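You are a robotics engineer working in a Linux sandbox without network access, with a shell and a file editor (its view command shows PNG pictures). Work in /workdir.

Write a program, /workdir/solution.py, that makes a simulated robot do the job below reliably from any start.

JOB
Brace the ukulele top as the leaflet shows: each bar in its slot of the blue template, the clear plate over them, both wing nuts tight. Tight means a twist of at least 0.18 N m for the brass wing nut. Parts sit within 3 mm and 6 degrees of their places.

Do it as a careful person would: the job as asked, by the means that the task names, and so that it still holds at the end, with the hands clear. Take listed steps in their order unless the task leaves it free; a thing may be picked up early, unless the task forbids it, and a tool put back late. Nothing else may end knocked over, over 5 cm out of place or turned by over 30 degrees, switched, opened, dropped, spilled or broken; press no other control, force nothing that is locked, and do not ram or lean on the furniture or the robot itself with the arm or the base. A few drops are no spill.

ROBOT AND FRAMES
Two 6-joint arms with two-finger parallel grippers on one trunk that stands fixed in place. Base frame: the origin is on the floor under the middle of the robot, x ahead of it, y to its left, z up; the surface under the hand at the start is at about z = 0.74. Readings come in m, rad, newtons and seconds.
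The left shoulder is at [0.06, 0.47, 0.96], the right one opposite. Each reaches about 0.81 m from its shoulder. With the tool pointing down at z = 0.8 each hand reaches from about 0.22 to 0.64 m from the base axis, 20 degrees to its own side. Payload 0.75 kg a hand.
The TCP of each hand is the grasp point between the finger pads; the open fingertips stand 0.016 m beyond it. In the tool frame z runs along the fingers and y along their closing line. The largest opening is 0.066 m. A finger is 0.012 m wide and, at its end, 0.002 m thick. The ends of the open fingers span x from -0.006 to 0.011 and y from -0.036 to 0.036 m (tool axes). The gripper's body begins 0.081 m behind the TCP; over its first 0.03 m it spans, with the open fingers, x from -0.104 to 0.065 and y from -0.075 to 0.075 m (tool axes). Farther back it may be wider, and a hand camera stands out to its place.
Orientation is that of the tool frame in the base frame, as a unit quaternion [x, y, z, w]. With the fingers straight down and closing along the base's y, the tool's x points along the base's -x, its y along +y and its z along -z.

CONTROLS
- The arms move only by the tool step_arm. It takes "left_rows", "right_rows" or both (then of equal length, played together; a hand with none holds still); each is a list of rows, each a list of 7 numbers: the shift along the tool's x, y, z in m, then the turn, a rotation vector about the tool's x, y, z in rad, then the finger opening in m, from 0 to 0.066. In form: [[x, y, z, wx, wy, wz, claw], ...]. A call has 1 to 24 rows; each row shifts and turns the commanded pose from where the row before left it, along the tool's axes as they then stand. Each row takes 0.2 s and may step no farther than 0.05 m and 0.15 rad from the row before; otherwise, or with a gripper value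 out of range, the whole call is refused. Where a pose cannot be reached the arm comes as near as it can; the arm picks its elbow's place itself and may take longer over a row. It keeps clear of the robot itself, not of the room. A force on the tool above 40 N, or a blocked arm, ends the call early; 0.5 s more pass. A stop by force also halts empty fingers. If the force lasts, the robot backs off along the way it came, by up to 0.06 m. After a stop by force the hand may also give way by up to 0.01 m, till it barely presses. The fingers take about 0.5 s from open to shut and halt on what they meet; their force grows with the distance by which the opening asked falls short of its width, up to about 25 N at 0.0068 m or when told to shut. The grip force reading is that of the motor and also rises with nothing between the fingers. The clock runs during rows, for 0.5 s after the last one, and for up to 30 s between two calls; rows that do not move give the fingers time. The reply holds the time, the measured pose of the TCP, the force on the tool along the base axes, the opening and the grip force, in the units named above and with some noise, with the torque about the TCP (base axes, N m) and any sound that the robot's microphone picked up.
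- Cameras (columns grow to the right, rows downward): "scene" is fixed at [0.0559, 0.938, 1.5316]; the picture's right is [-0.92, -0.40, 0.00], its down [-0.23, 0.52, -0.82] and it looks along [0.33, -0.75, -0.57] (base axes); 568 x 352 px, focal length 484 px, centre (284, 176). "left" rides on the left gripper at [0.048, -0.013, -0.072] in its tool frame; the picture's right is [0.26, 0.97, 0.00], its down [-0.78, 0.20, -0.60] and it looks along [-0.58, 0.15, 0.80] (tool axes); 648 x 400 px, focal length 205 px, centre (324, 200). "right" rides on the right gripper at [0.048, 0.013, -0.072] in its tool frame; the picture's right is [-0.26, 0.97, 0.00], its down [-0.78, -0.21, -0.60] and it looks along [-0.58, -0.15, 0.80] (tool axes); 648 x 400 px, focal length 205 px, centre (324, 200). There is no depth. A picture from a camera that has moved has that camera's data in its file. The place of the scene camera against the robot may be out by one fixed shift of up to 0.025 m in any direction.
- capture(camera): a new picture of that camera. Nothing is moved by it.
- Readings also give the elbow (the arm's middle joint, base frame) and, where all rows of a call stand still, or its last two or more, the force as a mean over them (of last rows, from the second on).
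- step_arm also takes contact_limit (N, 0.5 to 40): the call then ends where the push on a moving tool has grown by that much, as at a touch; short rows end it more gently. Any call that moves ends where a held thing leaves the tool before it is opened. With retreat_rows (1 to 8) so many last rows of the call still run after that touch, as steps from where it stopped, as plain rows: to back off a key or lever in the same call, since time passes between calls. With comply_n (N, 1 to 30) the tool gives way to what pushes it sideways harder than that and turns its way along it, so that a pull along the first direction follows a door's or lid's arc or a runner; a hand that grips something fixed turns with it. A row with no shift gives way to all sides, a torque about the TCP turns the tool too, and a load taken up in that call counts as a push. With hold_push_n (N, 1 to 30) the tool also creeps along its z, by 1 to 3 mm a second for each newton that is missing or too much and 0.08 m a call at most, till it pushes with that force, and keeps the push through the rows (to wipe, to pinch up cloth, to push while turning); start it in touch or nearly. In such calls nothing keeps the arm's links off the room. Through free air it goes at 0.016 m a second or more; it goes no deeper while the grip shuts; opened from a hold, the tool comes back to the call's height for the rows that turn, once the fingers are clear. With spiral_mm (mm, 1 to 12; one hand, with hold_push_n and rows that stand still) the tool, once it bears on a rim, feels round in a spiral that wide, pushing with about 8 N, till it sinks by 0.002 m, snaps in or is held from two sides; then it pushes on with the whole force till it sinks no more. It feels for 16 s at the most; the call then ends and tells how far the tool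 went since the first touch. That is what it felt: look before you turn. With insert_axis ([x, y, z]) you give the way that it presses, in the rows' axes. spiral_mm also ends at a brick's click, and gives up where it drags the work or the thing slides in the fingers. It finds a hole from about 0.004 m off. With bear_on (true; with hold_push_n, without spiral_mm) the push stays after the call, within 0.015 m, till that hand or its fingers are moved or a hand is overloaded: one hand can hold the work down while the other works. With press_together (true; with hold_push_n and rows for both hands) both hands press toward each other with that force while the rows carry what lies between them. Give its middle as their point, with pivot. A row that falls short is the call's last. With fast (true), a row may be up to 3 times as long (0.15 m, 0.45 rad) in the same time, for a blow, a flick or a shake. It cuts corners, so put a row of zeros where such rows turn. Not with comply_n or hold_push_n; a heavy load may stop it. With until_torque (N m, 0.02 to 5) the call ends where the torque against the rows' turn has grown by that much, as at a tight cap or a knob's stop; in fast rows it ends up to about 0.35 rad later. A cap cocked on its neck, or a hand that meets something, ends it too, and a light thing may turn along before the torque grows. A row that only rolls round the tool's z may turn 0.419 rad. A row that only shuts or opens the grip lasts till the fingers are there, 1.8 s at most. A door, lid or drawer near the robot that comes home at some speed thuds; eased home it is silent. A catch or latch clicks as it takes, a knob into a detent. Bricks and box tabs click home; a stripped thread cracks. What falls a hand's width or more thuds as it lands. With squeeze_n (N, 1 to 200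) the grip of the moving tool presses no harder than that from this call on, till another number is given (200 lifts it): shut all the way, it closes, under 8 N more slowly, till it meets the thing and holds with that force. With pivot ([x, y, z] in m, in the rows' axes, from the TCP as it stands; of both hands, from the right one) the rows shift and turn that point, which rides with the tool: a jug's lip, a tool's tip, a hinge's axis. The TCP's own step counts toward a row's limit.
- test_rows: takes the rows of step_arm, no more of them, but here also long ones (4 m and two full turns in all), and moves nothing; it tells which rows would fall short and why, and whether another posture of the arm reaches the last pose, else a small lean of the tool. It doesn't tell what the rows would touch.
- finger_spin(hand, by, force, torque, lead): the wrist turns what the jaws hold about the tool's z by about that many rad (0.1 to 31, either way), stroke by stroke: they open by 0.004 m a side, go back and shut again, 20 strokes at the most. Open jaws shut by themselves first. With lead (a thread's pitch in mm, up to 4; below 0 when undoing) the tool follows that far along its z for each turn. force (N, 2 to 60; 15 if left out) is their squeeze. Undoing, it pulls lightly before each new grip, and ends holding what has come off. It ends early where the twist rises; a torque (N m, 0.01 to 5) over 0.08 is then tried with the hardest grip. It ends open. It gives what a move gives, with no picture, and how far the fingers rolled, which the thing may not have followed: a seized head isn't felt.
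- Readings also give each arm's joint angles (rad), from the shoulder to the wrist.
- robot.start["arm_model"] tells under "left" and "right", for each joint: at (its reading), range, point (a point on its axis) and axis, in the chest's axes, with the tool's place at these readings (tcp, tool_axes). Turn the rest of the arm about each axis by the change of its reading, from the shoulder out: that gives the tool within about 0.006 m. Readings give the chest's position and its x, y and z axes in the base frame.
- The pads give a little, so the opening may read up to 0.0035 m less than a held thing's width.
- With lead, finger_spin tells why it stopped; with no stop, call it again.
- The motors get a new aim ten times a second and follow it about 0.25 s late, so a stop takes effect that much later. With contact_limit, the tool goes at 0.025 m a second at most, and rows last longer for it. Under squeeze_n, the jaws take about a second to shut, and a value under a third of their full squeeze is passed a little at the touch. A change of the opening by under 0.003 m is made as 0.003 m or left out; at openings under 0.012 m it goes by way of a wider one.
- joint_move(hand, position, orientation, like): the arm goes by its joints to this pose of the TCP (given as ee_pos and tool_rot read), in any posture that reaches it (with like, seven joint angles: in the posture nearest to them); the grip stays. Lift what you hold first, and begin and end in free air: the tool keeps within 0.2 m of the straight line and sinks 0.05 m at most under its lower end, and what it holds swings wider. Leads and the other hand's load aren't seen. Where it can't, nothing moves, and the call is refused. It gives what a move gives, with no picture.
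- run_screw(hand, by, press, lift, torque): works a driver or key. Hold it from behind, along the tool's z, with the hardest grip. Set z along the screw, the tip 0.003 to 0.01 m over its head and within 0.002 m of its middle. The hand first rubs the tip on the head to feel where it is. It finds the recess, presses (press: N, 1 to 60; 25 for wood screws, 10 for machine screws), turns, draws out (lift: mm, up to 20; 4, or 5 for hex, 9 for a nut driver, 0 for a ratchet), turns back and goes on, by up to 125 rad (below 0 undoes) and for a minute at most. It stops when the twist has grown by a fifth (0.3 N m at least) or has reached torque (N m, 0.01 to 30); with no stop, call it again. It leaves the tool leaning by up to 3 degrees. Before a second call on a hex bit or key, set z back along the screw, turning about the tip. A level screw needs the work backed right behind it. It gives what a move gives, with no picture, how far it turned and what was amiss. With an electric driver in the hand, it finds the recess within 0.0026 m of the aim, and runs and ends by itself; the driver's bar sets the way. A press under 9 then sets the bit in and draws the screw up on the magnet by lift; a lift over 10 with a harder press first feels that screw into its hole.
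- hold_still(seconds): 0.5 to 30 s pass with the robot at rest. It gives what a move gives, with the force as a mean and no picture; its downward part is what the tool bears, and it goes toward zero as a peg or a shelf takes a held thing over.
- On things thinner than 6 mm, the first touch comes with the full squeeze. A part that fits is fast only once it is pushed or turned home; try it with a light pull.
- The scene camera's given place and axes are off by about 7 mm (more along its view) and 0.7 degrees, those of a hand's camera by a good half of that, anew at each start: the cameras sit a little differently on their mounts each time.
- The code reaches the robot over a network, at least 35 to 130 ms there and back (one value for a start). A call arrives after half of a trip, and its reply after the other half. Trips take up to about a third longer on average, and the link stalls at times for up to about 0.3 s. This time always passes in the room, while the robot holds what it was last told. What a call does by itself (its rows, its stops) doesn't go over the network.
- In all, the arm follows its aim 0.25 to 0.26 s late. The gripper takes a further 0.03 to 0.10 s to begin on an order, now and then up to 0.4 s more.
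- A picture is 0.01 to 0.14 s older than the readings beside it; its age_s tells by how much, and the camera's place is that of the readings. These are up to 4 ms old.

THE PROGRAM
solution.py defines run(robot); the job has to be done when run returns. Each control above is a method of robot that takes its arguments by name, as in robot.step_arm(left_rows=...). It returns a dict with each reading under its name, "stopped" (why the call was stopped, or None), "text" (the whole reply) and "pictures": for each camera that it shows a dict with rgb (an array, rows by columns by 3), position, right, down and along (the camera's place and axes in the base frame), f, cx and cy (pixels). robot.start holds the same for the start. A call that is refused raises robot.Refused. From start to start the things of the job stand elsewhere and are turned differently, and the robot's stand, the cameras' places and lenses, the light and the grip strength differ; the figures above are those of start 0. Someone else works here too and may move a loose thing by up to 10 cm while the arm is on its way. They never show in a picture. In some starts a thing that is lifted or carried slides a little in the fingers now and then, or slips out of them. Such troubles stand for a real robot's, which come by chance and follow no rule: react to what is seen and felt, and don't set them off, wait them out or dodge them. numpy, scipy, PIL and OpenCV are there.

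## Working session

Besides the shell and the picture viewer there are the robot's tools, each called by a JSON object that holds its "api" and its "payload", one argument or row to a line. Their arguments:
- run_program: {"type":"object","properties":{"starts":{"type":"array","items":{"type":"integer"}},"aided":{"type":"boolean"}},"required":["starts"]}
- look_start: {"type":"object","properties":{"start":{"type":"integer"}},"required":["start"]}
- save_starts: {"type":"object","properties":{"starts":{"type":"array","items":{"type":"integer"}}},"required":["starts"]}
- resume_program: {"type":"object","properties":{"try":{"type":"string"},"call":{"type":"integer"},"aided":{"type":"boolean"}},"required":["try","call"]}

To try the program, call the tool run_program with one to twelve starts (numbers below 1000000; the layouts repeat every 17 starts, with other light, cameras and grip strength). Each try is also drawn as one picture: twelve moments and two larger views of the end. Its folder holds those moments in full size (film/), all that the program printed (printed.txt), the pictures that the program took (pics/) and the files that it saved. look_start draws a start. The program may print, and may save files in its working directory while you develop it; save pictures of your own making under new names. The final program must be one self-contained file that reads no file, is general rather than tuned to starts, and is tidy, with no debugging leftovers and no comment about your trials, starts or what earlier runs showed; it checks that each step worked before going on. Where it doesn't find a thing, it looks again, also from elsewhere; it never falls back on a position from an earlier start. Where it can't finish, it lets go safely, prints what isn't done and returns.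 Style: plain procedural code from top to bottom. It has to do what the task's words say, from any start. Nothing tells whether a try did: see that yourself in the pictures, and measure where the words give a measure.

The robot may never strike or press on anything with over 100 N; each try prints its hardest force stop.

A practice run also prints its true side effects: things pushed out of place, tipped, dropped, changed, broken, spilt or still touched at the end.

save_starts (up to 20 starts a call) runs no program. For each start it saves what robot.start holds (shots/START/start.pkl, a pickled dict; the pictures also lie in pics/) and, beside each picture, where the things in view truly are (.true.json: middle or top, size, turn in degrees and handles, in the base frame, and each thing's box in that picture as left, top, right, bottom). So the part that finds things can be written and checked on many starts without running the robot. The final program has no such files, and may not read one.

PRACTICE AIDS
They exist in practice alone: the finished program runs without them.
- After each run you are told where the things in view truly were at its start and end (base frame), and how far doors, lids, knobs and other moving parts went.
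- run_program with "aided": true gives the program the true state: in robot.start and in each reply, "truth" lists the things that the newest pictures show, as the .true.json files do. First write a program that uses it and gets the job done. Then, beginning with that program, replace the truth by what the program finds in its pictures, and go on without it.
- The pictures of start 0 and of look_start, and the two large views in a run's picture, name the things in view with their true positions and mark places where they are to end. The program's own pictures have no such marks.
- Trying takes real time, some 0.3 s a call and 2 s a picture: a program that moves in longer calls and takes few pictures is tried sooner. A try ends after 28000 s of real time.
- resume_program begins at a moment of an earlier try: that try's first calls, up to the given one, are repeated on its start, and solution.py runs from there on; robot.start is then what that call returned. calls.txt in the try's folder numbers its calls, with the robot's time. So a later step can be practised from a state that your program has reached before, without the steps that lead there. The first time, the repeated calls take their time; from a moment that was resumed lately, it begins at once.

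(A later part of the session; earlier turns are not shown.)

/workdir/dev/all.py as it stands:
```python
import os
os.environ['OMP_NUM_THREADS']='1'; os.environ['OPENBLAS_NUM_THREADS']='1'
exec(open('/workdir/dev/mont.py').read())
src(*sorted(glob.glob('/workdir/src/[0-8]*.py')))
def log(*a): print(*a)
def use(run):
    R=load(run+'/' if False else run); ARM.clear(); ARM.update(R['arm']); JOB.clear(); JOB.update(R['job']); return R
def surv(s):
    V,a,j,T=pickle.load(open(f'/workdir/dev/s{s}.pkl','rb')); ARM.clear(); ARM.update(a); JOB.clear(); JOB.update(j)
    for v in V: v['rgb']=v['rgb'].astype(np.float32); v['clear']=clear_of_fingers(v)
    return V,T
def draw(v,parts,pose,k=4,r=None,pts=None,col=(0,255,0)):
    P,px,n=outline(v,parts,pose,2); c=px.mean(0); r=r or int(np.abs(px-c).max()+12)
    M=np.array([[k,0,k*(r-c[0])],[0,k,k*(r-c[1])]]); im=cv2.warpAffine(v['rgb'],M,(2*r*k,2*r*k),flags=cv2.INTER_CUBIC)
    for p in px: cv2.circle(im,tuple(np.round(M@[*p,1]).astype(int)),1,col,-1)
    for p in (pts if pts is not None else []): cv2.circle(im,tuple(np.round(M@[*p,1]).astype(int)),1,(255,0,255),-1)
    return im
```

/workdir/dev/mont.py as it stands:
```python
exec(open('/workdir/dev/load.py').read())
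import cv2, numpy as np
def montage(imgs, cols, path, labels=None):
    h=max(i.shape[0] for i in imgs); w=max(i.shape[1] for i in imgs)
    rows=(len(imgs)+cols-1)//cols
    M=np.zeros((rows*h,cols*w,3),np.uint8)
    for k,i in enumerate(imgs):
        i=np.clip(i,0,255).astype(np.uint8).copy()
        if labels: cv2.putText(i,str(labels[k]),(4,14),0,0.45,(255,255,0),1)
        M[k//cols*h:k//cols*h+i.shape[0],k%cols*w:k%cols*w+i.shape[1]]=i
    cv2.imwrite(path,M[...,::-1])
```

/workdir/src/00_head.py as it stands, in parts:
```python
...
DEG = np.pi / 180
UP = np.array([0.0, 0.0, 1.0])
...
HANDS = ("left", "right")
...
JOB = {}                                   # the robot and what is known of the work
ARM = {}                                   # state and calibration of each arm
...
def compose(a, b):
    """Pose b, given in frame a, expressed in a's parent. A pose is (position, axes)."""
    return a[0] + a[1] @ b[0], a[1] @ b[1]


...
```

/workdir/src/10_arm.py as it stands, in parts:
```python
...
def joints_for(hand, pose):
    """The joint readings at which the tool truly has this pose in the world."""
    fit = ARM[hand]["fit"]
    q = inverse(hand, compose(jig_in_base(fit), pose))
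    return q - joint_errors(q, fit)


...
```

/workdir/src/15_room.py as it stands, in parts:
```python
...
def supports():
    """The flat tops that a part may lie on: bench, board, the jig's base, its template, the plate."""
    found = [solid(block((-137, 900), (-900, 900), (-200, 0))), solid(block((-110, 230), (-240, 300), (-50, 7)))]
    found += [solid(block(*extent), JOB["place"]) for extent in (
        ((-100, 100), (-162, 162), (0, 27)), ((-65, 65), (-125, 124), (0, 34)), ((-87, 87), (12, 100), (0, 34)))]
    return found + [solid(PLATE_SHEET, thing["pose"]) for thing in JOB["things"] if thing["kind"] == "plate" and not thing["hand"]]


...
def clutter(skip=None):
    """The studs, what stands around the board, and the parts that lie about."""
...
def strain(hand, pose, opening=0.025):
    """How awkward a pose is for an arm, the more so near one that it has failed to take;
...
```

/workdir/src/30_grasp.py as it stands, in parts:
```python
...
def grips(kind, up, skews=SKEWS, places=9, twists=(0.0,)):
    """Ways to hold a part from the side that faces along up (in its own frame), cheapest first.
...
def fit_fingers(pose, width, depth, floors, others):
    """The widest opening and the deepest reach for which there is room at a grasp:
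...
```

```bash
cd /workdir && cat src/15_room.py && sed -n '/^def look(/,$p' src/20_sight.py | head -150
```

```text
# ---------------------------------------------------------------- room to move

BOARD_TOP, BASE_TOP, TEMPLATE_TOP, STUD_TOP = 7 * MM, 27 * MM, 34 * MM, 67 * MM
STUD_Y = 0.146
DECK_EDGE, SHOULDER_RADIUS = np.array([0.17, 0.83]), 0.127          # x and z in the base frame
BOTTLE_ROW = {"wax bottle": -0.03, "oil bottle": 0.045, "cleaner bottle": 0.115, "polish bottle": 0.19}
HERE = (np.zeros(3), np.eye(3))


def solid(corners, pose=HERE, round_=False):
    """An obstacle: the box, or upright cylinder, that holds these points of a posed body."""
    low, high = corners.min(0), corners.max(0)
    return carry(pose, (low + high) / 2), pose[1], (high - low) / 2, round_


def supports():
    """The flat tops that a part may lie on: bench, board, the jig's base, its template, the plate."""
    found = [solid(block((-137, 900), (-900, 900), (-200, 0))), solid(block((-110, 230), (-240, 300), (-50, 7)))]
    found += [solid(block(*extent), JOB["place"]) for extent in (
        ((-100, 100), (-162, 162), (0, 27)), ((-65, 65), (-125, 124), (0, 34)), ((-87, 87), (12, 100), (0, 34)))]
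    return found + [solid(PLATE_SHEET, thing["pose"]) for thing in JOB["things"] if thing["kind"] == "plate" and not thing["hand"]]


def ground(points):
    """The height of what lies under these points."""
    height = np.zeros(points.shape[:-1])
    for middle, axes, half, _ in supports():
        inside = np.all(abs((points - middle) * [1, 1, 0] @ axes)[..., :2] < half[:2], -1)
        height = np.maximum(height, inside * (middle[2] + half[2]))
    return height


def clutter(skip=None):
    """The studs, what stands around the board, and the parts that lie about."""
    found = [solid(cylinder(3, (0, 67)) + [0, y, 0], JOB["place"], True) for y in (-STUD_Y, STUD_Y)]
    found += [solid(block((0, 100), (-180, 243), (0, 290)), (np.array([0.239, 0, 0]), about_y(20 * DEG))),
              solid(block((-100, 170), (-490, -280), (0, 31))), solid(block((170, 300), (-450, -300), (0, 50))),
              solid(block((-60, 600), (415, 900), (0, 105))), solid(block((130, 600), (440, 900), (0, 430)))]
    found += [solid(part, bottle["pose"], True) for bottle in JOB["bottles"] for part in SHAPES[bottle["kind"]]
              if bottle is not skip and not bottle["hand"]]
    return found + [solid(np.vstack(SHAPES[thing["kind"]]), thing["pose"]) for thing in JOB["things"]
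                    if thing is not skip and not thing["hand"]]


def hand_solids(pose, gap):
    return [solid(part, pose) for part in both_fingers(FINGER, gap) + GRIPPER]


def obstacles(hand=None):
    """All that is in a hand's way: with the rest, the other hand and its load."""
    found = supports() + clutter()
    if hand:
        load = load_of(OTHER[hand])
        found += hand_solids(tool(OTHER[hand]), ARM[OTHER[hand]]["gap"])
        found += [solid(np.vstack(SHAPES[load["kind"]]), pose_of(load))] if load else []
    return found


def pose_of(thing):
    return compose(tool(thing["hand"]), invert(thing["grip"])) if thing["hand"] else thing["pose"]


def distances(points, solids):
    """Distance from each point to the nearest obstacle, below zero inside it."""
    nearest = np.full(len(points), 0.05)
    low, high = points.min(0), points.max(0)
    for middle, axes, half, round_ in solids:
        reach = abs(axes) @ half + 0.05
        if np.all(middle - reach < high) and np.all(middle + reach > low):
            out = abs((points - middle) @ axes)
            out = np.c_[norm(out[:, :2]), out[:, 2]] - half[1:] if round_ else out - half
            nearest = np.minimum(nearest, norm(np.maximum(out, 0)) + np.minimum(out.max(1), 0))
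    return nearest


def hand_points(opening, thing=None):
    """Points of a gripper and of what it holds, in the tool frame, with the margin that each needs."""
    points = np.vstack(both_fingers([FINGER_POINTS], opening) + [GRIPPER_POINTS])
    margins = 1 * MM + 0.06 * np.minimum(TIP[2] - points[:, 2], 0.1)
    if thing is None:
        return points, margins
    size = HALF[thing["kind"]] / MM
    load = fill(PLATE_SHEET if thing["kind"] == "plate" else block(*np.c_[-size, size]), 14 * MM)
    return np.vstack([points, carry(invert(thing["grip"]), load)]), np.r_[margins, np.zeros(len(load))]


def body_room(hand, q, opening):
    """How much room a hand has to spare toward the robot's own deck and shoulder."""
    pose = forward(hand, q)
    if pose[0][0] > 0.42:
        return 0.05
    points = hand_points(opening)[0]
    at = carry(pose, points)
    deck = norm(np.maximum(at[:, ::2] - DECK_EDGE, 0)) - np.where(points[:, 2] > -0.07, 9 * MM, 18 * MM)
    return min(deck.min(), norm((at - shoulder(hand))[:, :2]).min() - SHOULDER_RADIUS)


def strain(hand, pose, opening=0.025):
    """How awkward a pose is for an arm, the more so near one that it has failed to take;
    infinite where it is out of reach."""
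    q = joints_for(hand, pose)
    spare = np.minimum(q - JOINT_LOW, JOINT_HIGH - q)
    if spare.min() < 0 or body_room(hand, q, opening) < 0:
        return np.inf
    return float(np.exp(-spare / 0.12).sum() + 0.1 * q[3] ** 2) + 10 * sum(abs(q - other).max() < 0.15 for other in ARM[hand]["barred"])


def reachable(hand, pose, opening=0.025):
    return strain(hand, pose, opening) < 10


def clearance(pose, cloud, solids):
    return float((distances(carry(pose, cloud[0]), solids) - cloud[1]).min())


def load_of(hand):
    return next((thing for thing in JOB["things"] + JOB["bottles"] if thing["hand"] == hand), None)


def joint_path(corners, speed):
    path, limits = [], speed * np.array([0.075, 0.075, 0.1, 0.12, 0.12, 0.13])
    for a, b in zip(corners, corners[1:]):
        count = int(np.ceil((abs(b - a) / limits).max() - 1e-6))
        path += [a + (b - a) * (i + 1) / count for i in range(count)]
    return path or [corners[-1]]


def travel(hand, pose, opening=None):
    """Take the hand to a pose by the lowest way that keeps clear of everything."""
    start, goal = ARM[hand]["goal"], joints_for(hand, pose)
    gap = max(ARM[hand]["gap"], opening or 0)
    load, ends, solids = load_of(hand), (aim_of(hand), pose), obstacles(hand)
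    cloud = hand_points(gap, load)
    room = [clearance(end, cloud, solids) for end in ends]
    base = carry(invert(JOB["jig"]), shoulder(hand))
    best = (-1.0, None)
    for height, retreat in [(0, 0), (0.09, 0), (0.13, 0), (0.17, 0), (0.15, 0.05), (0.15, -0.05), (0.22, 0), (0.2, 0.1), (0.26, 0.12)]:
        vias = [shifted(end, max(height - end[0][2], 0) * UP + retreat * unit((base - end[0]) * [1, 1, 0])) for end in ends]
        corners = [start] + [np.clip(joints_for(hand, via), JOINT_LOW, JOINT_HIGH) for via in vias] + [goal]
        spare = 0.0
        for q in joint_path(corners, 0.5):
            at = tool_at(hand, q)
            need = min([0.018] + [r - 2 * MM + 0.15 * norm(difference(at, end) * [1, 1, 1, 0.1, 0.1, 0.1]) for r, end in zip(room, ends)])
            spare = min(spare, clearance(at, cloud, solids) - need, body_room(hand, q, gap) + 2 * MM)
        if spare > best[0]:
            best = spare, corners
        if spare == 0:
            break
    follow(hand, joint_path(best[1], 0.4 if load and load["kind"] == "plate" else 1.0), opening, rest=1)


def rest_pose(hand):
    """Where a hand waits, in the base frame."""
    return np.array([0.27, 0.44 * SIDE[hand], 1.0]), DOWN


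def park(hand):
    """Take the hand out of the other's way."""
    pose = compose(invert(JOB["jig"]), rest_pose(hand))
    if norm(tool(hand)[0] - pose[0]) > 0.04:
        travel(hand, pose)


def look(hand):
    return make_view(hand, JOB["robot"].capture(camera=hand)["pictures"][hand])


def fix_on_jig(view, reach):
    """The camera's pose in the jig's frame and its information matrix, or None. The jig is
    searched for within reach if its edges are not where they were."""
    trial = {**view, "camera": compose(invert(JOB["place"]), view["camera"])}
    start = trial["camera"]
    agree, share, information = track_jig(trial, (6, 4, 3, 2, 2), (1.5 * MM, 0.25 * DEG))
    if (agree < 50 or share < 0.5) and reach:
        trial["camera"] = start
        agree, share, information = search_jig(trial, reach)
    return (trial["camera"], information) if agree >= 50 and share > 0.35 else None


def sight_jig(view, reach=0.03):
    """Where the jig stands as this hand sees it; None if it doesn't show. The jig lies loose
    on the board, so its known place follows, and the view is tied to that place."""
    fix = fix_on_jig(view, reach)
    if fix is None:
        return None
    jig = compose(view["camera"], invert(fix[0]))
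    place = jig[0] * [1, 1, 0], about_z(heading_of(jig))
    moved = compose(place, invert(JOB["place"]))
    for thing in JOB["things"]:
        if thing["done"]:
            thing["pose"] = compose(moved, thing["pose"])
    JOB["place"], view["camera"] = place, compose(place, fix[0])
    return jig
```

```bash
cd /workdir && sed -n '/^def make_view(/,/^def /p' src/20_sight.py && cat src/27_find.py | sed -n '1,110p'
```

```text
def make_view(hand, picture):
    """A hand camera's picture, with the camera's pose as the arm's readings give it."""
    arm = ARM[hand]
    view = {"hand": hand, "rgb": np.asarray(picture["rgb"], np.uint8), "f": picture["f"], "q": arm["q"],
            "centre": np.array([picture["cx"], picture["cy"]]) - 0.5, "gap": arm["gap"],
            "camera": camera_at(hand, arm["q"])}
    other = both_fingers(FINGER, ARM[OTHER[hand]]["gap"]) + GRIPPER
    view["clear"] = clear_of_fingers(view) * (1 - mask_of(view, other, tool(OTHER[hand]), 3))
    return view


def look(hand):
# ---------------------------------------------------------------- finding the parts

BENCH = ((-0.145, 0.31), (-0.29, 0.39))     # where parts may lie
PARTS = ["plate", "long cross bar", "short cross bar"] + ["long brace"] * 3 + ["short brace"] * 2 + ["wing nut"] * 2


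def on_base(points):
    return abs(ground(points) - BASE_TOP) < MM


def tint_of(kind, point=None):
    """The tint under which a part's surroundings read higher than the part."""
    if kind == "wing nut":
        return np.array([-0.7, -0.3, 1, -0.6])
    if "brace" not in kind:
        return np.array([-1.5, 1, 0.5, 0])
    return np.array([1.5, -1, -0.5, 0] if point is not None and on_base(point) else [-1.5, 0.8, 0.5, -0.2])


def standout(views, grid, tint):
    """How far each point of a grid differs in warmth from its surroundings, in all views at once."""
    total, least, weight = np.zeros(grid.shape[:2]), np.ones(grid.shape[:2]), np.full(grid.shape[:2], 1e-3)
    either_way = on_base(grid)
    for view in views:
        pixels, ray = project(view, grid), view["camera"][0] - grid
        length = norm(ray)
        valid = (sample(view["clear"], pixels) > 0.99) & (ray[..., 2] > 0.45 * length) & (length < 0.36)
        if valid.any():
            shade = tones(sample(smoothed(view), pixels)) @ tint
            shade = np.clip(np.where(valid, shade, np.median(shade[valid])) * 100 + 160, 0, 255).astype(np.uint8)
            warmer = cv2.medianBlur(shade, 23) - shade.astype(float)
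            warmer = np.clip((np.where(either_way, abs(warmer), warmer) - 2) / 12, 0, 1)
            share = valid * (0.2 * ray[..., 2] / length ** 2) ** 2
            total, weight, least = total + share * warmer, weight + share, np.where(valid, np.minimum(least, warmer), least)
    image = total / weight * (0.6 + 0.4 * np.sqrt(least))
    rims = np.maximum(np.percentile(image, 45, axis=0)[None], np.percentile(image, 55, axis=1)[:, None])
    return ndimage.grey_closing(np.maximum(image - 1.2 * rims, 0), 4).astype(np.float32)


def patches(image, grid, kind):
    """Oblong patches of a part's size that stand out in an image: (spot, heading), strongest first."""
    length, width = (26 * MM, 12 * MM) if kind == "wing nut" else (2 * HALF[kind][0], max(2 * HALF[kind][1], 9 * MM))
    cell = grid[1, 0, 0] - grid[0, 0, 0]
    axis = np.arange(-int(length / 2 / cell) - 11, int(length / 2 / cell) + 12) * cell
    offsets, responses = level_grid(axis, axis, 0.0), []
    headings = np.arange(0, 180, 6 if length > 0.06 else 12) * DEG
    for heading in headings:
        along, across, _ = np.moveaxis(offsets @ about_z(heading), -1, 0)
        zones = [(abs(along) < length / 2) & (abs(across) < width / 2),
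                 (abs(along) < length / 2) & (abs(abs(across) - width / 2 - 7 * MM) < 3 * MM),
                 (abs(abs(along) - length / 2 - 8 * MM) < 5 * MM) & (abs(across) < width / 2)]
        kernel = sum(weight * zone / zone.sum() for weight, zone in zip((1, -0.7, -0.7), zones))
        responses.append(cv2.filter2D(image, -1, kernel.astype(np.float32), borderType=cv2.BORDER_CONSTANT))
    best, which = np.max(responses, 0), np.argmax(responses, 0)
    peaks = np.argwhere((best == ndimage.maximum_filter(best, 13)) & (best > 0.1))
    return [(grid[i, j], headings[which[i, j]]) for i, j in sorted(peaks, key=lambda peak: -best[tuple(peak)])]


def height_of(kind, axes):
    """How high a part's origin is over its lowest point when it is turned so."""
    return -(np.vstack(SHAPES[kind] + [PLATE_SHEET] * (kind == "plate")) @ axes[2]).min()


def resting(kind, spot, heading, roll=0.0):
    """The pose of a part that lies at this spot, propped up by any step under it."""
    along = np.linspace(-1, 1, 12) * HALF[kind][0]
    floor = ground(spot + along[:, None] * about_z(heading)[:, 0])
    slopes = (floor[6:, None] - floor[:6]) / (along[6:, None] - along[:6])
    heights = floor[:6] - slopes * along[:6]
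    best = np.argmax(heights)
    return (np.r_[spot[:2], heights.flat[best] + height_of(kind, about_x(roll))],
            about_z(heading) @ about_y(-np.arctan(slopes.flat[best])) @ about_x(roll))


def grounded(kind, pose):
    """A fitted pose, made exact where the part lies flat on a level top."""
    for roll in (0, 125, -125) if kind == "wing nut" else (0, 90, 180, 270):
        flat = resting(kind, pose[0], heading_of(pose), roll * DEG)
        sag = abs(spine(kind, flat) - spine(kind, pose))[:, 2].max()
        if abs(flat[1][2, 0]) < 1e-6 and sag < 3.5 * MM and norm(difference(flat, pose)[3:]) < (9 if kind == "wing nut" else 20) * DEG:
            return flat
    return pose


def guesses(kind, spot, heading):
    """The ways in which a part may lie about this spot and heading."""
    if kind == "wing nut":
        return [resting(kind, spot, swing * DEG, roll * DEG) for swing in range(0, 180, 20) for roll in (0, 90, -90, 125, -125)]
    swings = np.arange(-2, 3) * 2.5 * MM / HALF[kind][0]
    rolls = [0] if kind == "plate" else range(0, 360, 45)
    return [resting(kind, spot, heading + swing, roll * DEG) for swing in swings for roll in rolls]


def spine(kind, pose):
    return carry(pose, np.outer(np.linspace(-1, 1, 11) * HALF[kind][0], [1, 0, 0]))


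def best_views(views, points, count):
    """The nearest and fullest views of these points, from directions that differ."""
    views = [view for view in views if sample(view["clear"], project(view, points)).mean() > 0.6]
    rays, chosen = [view["camera"][0] - points.mean(0) for view in views], []
    ranges = [norm(ray) / sample(view["clear"], project(view, points)).mean() ** 2 for view, ray in zip(views, rays)]
    while len(chosen) < min(count, len(views)):
        costs = [far * (1 + sum(max(0.0, 0.5 - norm(unit(ray) - unit(rays[j]))) for j in chosen)) for far, ray in zip(ranges, rays)]
        chosen.append(min(set(range(len(views))) - set(chosen), key=costs.__getitem__))
    return [views[i] for i in chosen]


def spread_of(pose, shifts, turns):
    """The covariance of a pose that may be out by these mm along, and degrees about, its own axes."""
```

```bash
cd /workdir && cat > dev/t51.py <<'EOF'
exec(open('/workdir/dev/all.py').read())
R=use(sys.argv[1])
marks=sorted(R['marks']); print(marks)
n,a,j,o,_=pickle.loads(R['marks'][int(sys.argv[2])]); ARM.update(a); JOB.update(j)
def show(pose):
    a = pose[1]
    return f"({pose[0][0]*1000:.1f},{pose[0][1]*1000:.1f},{pose[0][2]*1000:.1f} y{np.degrees(np.arctan2(a[1,0],a[0,0])):.1f} p{np.degrees(np.arcsin(a[2,0])):.1f} r{np.degrees(np.arctan2(a[2,1],a[2,2])):.1f})"
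np.set_printoptions(precision=2,suppress=True,linewidth=200)
pl=[t for t in JOB['things'] if t['kind']=='plate'][0]; print(show(pl['pose']))
for h in HANDS: print(h, ARM[h]['fit'][:8]/DEG)
floors,others=supports(),clutter(pl)
for hand in HANDS:
  for skew in (7,14,21,28):
    for price,grip,width,depth in grips('plate',UP,np.array([-skew,skew])*DEG,2):
        pose=compose(pl['pose'],grip); s=strain(hand,pose,width+0.016)
        if s<np.inf:
            print(hand,skew,round(price,2),show(pose),round(s,2),joints_for(hand,pose),fit_fingers(pose,width,depth,floors,others))
EOF
python3 dev/t51.py 020_start62 434
```

```text
[88, 122, 126, 173, 208, 274, 306, 336, 371, 400, 420, 434, 522, 540, 601, 621, 626, 689, 695, 765, 773, 778, 801, 812, 813]Traceback (most recent call last):
  File "/workdir/dev/t51.py", line 9, in <module>
    pl=[t for t in JOB['things'] if t['kind']=='plate'][0]; print(show(pl['pose']))
       ~~~~~~~~~~~~~~~~~~~~~~~~~~~~~~~~~~~~~~~~~~~~~~~~^^^
IndexError: list index out of range
```

```bash
cd /workdir && sed -i "s/^pl=.*/pl={'kind':'plate','pose':(np.array([0.175,0,0.024]),about_z(np.pi\/2)),'hand':None,'done':False,'tries':0,'share':1}; JOB['things']=[t for t in JOB['things'] if t['kind']!='plate']+[pl]/" dev/t51.py && python3 dev/t51.py 020_start62 434; sed -n '110,200p' src/27_find.py
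```

```text
[88, 122, 126, 173, 208, 274, 306, 336, 371, 400, 420, 434, 522, 540, 601, 621, 626, 689, 695, 765, 773, 778, 801, 812, 813]
left [ 0.    0.06  0.6  -2.65 -1.41 -1.92 -0.01 -0.01]
right [ 0.   -0.53 -0.77 -1.36 -1.96 -0.39 -0.15 -0.27]
left 28 5.99 (172.1,81.4,29.5 y71.8 p-30.4 r147.0) 1.13 [-0.54  0.19  0.56 -0.55  0.6   1.63] (np.float64(2.4568627450980394), np.float64(0.03610943998731727), np.float64(0.011290909090909091))
left 28 5.99 (173.9,87.0,26.0 y-108.2 p30.4 r-147.0) 1.13 [-0.53  0.19  0.57 -0.57  0.59 -1.48] (np.float64(2.4568627450980394), np.float64(0.03610943998731727), np.float64(0.011290909090909091))
right 28 5.75 (172.1,-77.6,29.5 y-79.8 p-18.4 r-150.3) 0.85 [ 0.54  0.23  0.55  0.15  0.7  -1.17] (np.float64(2.4568627450980394), np.float64(0.03610943998731727), np.float64(0.011290909090909091))
right 28 5.75 (173.2,-83.9,27.3 y100.2 p18.4 r150.3) 0.78 [0.53 0.24 0.57 0.16 0.68 1.95] (np.float64(2.4568627450980394), np.float64(0.03610943998731727), np.float64(0.011290909090909091))
right 28 5.86 (172.0,-79.5,29.6 y-76.0 p-24.5 r-148.9) 0.68 [ 0.5   0.25  0.64  0.41  0.61 -1.43] (np.float64(2.4568627450980394), np.float64(0.03610943998731727), np.float64(0.011290909090909091))
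right 28 5.86 (173.5,-85.5,26.8 y104.0 p24.5 r148.9) 0.67 [0.49 0.26 0.65 0.43 0.6  1.69] (np.float64(2.4568627450980394), np.float64(0.03610943998731727), np.float64(0.011290909090909091))
right 28 5.99 (172.1,-81.4,29.5 y-71.8 p-30.4 r-147.0) 0.69 [ 0.46  0.26  0.69  0.71  0.59 -1.72] (np.float64(2.4568627450980394), np.float64(0.03610943998731727), np.float64(0.011290909090909091))
right 28 5.99 (173.9,-87.0,26.0 y108.2 p30.4 r147.0) 0.71 [0.45 0.25 0.69 0.73 0.59 1.4 ] (np.float64(2.4568627450980394), np.float64(0.03610943998731727), np.float64(0.011290909090909091))
right 28 6.16 (172.3,-83.2,29.1 y-67.1 p-36.2 r-144.4) 0.81 [ 0.42  0.24  0.7   0.98  0.63 -1.99] (np.float64(2.4568627450980394), np.float64(0.03610943998731727), np.float64(0.011290909090909091))
right 28 6.16 (174.4,-88.2,25.1 y112.9 p36.2 r144.4) 0.86 [0.42 0.23 0.7  0.99 0.64 1.14] (inf, None, None)
right 28 6.35 (172.6,-84.8,28.5 y-61.6 p-41.8 r-141.0) 1.09 [ 0.39  0.2   0.68  1.18  0.71 -2.18] (np.float64(2.4568627450980394), np.float64(0.03610943998731727), np.float64(0.011290909090909091))
    """The covariance of a pose that may be out by these mm along, and degrees about, its own axes."""
    axes = np.kron(np.eye(2), pose[1])
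    return axes * np.r_[np.array(shifts) * MM, np.array(turns) * DEG] ** 2 @ axes.T


def tone_at(views, points):
    """The middle tones at these points, in each view that has them in sight."""
    found = []
    for view in views:
        pixels = project(view, points)
        seen = sample(view["clear"], pixels) > 0.99
        found.append(np.median(tones(sample(view["rgb"], pixels[seen])), 0) if seen.any() else np.full(4, np.nan))
    return np.array(found)


def middle_of(values, otherwise):
    return np.median(values[np.isfinite(values)]) if np.isfinite(values).any() else otherwise


def doubt_of(views, kind, pose):
    """From 0 to 1: how far the colour belies the kind, or runs on past an end, as along a rim."""
    if kind == "wing nut":
        yellow = tone_at(views, carry(pose, cylinder(5.5, [-2]))) @ [0, 1, -1, 0.6]
        return np.clip((0.6 - middle_of(yellow, 1)) / 0.2, 0, 1)
    doubts = []
    for end in (1, -1):
        inner = tone_at(views, carry(pose, np.outer(np.linspace(0.2, 0.85, 6) * end * HALF[kind][0], [1, 0, 0])))
        past = tone_at(views, carry(pose, np.outer(end * (HALF[kind][0] + np.arange(5, 11) * MM), [1, 0, 0])))
        redness, step = middle_of(inner @ [1, -1, 0, 0], 0.3), middle_of(norm((inner - past)[:, :3]), 1)
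        if "cross" in kind:
            doubts += [(0.33 - redness) / 0.08, (0.2 - step) / 0.1]
        else:
            doubts += [(redness - 0.3) / 0.08, (0.35 - step) / 0.2 * (kind != "plate")]
    return np.clip(max(doubts), 0, 1)


def examine(views, kind, poses, reach=6 * MM):
    """The pose near one of those given at which a part best fits the views, and its share."""
    shifts = (level_shifts(reach, 1.5 * MM)[:, None] + np.outer([-3 * MM, 0, 3 * MM], UP)).reshape(-1, 3)
    tint, turns = tint_of(kind, poses[0][0]), {"wing nut": (12, 12, 12), "plate": (0.5, 2, 3)}.get(kind, (12, 5, 5))
    found = []
    for _, start in search_body(views, SHAPES[kind], poses, tint, shifts)[:4]:
        pose, share, _ = fit_body(views, SHAPES[kind], start, tint, (4, 3, 2, 2), spread_of(start, (4, 4, 3), turns))
        found.append((pose, share - 0.3 * doubt_of(views, kind, pose) - 0.05 * (pose[1][2, 2] < 0.9)))
    return max(found, key=lambda fit: fit[1])


def missing():
    known = [thing["kind"] for thing in JOB["things"]]
    return [kind for kind in dict.fromkeys(PARTS) if known.count(kind) < PARTS.count(kind)]


def overlaps(kind, pose):
    """True if a part at this pose would lie within something else, or where none was felt."""
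    return (np.mean(distances(spine(kind, pose), obstacles()) < 1.5 * MM) > 0.3
            or any(norm(pose[0] - spot) < 8 * MM for spot in JOB["barren"]))


def search_bench(views, least):
    """Add the missing parts that fit the views by at least this share to the known things."""
    for kind in missing():
        cell, rise = (3 * MM, 20 * MM) if kind == "plate" else (1.5 * MM, 6 * MM)
        grid = level_grid(np.arange(*BENCH[0], cell), np.arange(*BENCH[1], cell), 0.0)
        grid[..., 2] = ground(grid) + rise
        image = standout(views, grid, tint_of(kind))
        image *= distances(grid.reshape(-1, 3), obstacles()).reshape(image.shape) > 2 * MM
        for edge in carry(JOB["place"], JIG_POINTS):
            cv2.circle(image, [int(index) for index in (edge - grid[0, 0])[1::-1] / cell], 3, 0, -1)
        found = []
        for spot, heading in patches(image, grid, kind)[:20]:
            pose = resting(kind, spot, heading)
            near = best_views(views, spine(kind, pose), 3)
            if len(near) > 1 and not overlaps(kind, pose):
                found.append(examine(near, kind, guesses(kind, spot, heading), 4 * cell))
                log("candidate", kind, show(found[-1][0]), found[-1][1])
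                if found[-1][1] > 0.8:
                    enter(kind, *found.pop())
            if kind not in missing():
                break
        for pose, share in sorted(found, key=lambda fit: -fit[1]):
            if share > least + 0.1 * on_base(pose[0]):
                enter(kind, pose, share)


def enter(kind, pose, share):
    if kind in missing() and not overlaps(kind, pose):
        JOB["things"].append({"kind": kind, "pose": grounded(kind, pose), "share": share,
                              "hand": None, "grip": None, "done": False, "tries": 0})
```

```bash
cd /workdir && cat build.sh dev/full.py dev/sub.py; grep -n "jig_views\|sight_jig\|look_at(\|fix_on_jig" src/*.py; sed -n 1,12p runs/020_start62/calls.txt; sed -n 432,437p runs/020_start62/calls.txt | cut -c1-150
```

```text
#!/bin/sh
# usage: [FROM=run:call] build.sh main.py  (dev build with hooks)
cd /workdir && cat src/[0-8]*.py "$@" dev/hook.py > solution.py
python3 - >> solution.py <<'P'
import os,pickle,base64,zlib
f=os.environ.get('FROM'); s=''
if f:
    r,n=f.split(':'); s=base64.b64encode(zlib.compress(pickle.load(open(f'/workdir/runs/{r}/rec.pkl','rb'))['marks'][int(n)])).decode()
print(f'STATE = "{s}"')
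P
python3 -m py_compile solution.py && wc -l solution.py


def run(robot):
    begin(robot)
    steps = [("ready", get_ready)]
    steps += [(f"slot {number}", seat_bar, number) for number, slot in enumerate(SLOTS)]
    steps += [("bottles", return_bottles), ("check", check_bars), ("plate", lay_plate)]
    steps += [("right nut on", nut_on, "right"), ("left nut on", nut_on, "left"), ("right snug", snug_nut, "right"), ("left tight", tighten_nut, "left"), ("right tight", tighten_nut, "right")]
    for step in steps:
        log("STEP", step[0])
        if not persist(*step, tries=4):
            print("FAILED", step[0])
            recover(); let_go()
            if step[0] == "ready": return
    persist("away", let_go, tries=2)
def sub(p,*pairs):
    s=open(p).read()
    for a,b in pairs:
        assert a in s,(p,a)
        s=s.replace(a,b)
    open(p,'w').write(s)
src/20_sight.py:227:def fix_on_jig(view, reach):
src/20_sight.py:239:def sight_jig(view, reach=0.03):
src/20_sight.py:242:    fix = fix_on_jig(view, reach)
src/28_survey.py:30:def look_at(hand, target, distance, heading, sight=-UP):
src/28_survey.py:54:    return [view for sight in sights for view in look_at(hand, pose[0], distance, bearing(hand, pose[0]), sight)]
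src/28_survey.py:61:    return ([view for spot in spots for view in look_at(hand, spot, 0.21, swing - SIDE[hand] * np.pi / 2)]
src/28_survey.py:62:            + [view for spot in spots[::-1] for view in look_at(hand, spot, 0.19, swing)])
src/50_job.py:19:    jig = sight_jig(view)
src/50_job.py:70:def jig_views(hand, pose, distance=0.14, swing=0.0):
src/50_job.py:74:        sight_jig(view)
src/50_job.py:82:        views += jig_views(hand, slot_poses(number)[0], distance, swing)
src/50_job.py:111:        views += jig_views(nearer_hand(spot[0]), spot, 0.17)
src/50_job.py:185:    views = jig_views(hand, seat, 0.2)
src/50_job.py:203:        views += jig_views(hand, stud, 0.13, swing)
1 0.1 s capture
2 2.8 s capture
3 7.8 s step_arm
4 8.7 s joint_move
5 12.3 s step_arm
6 13.1 s joint_move
7 18.0 s step_arm
8 18.1 s capture
9 21.6 s step_arm
10 21.6 s capture
11 27.0 s step_arm
12 27.1 s capture
432 949.9 s capture
433 952.9 s step_arm
434 952.9 s capture
435 957.0 s step_arm
436 957.0 s capture
437 959.7 s step_arm
```

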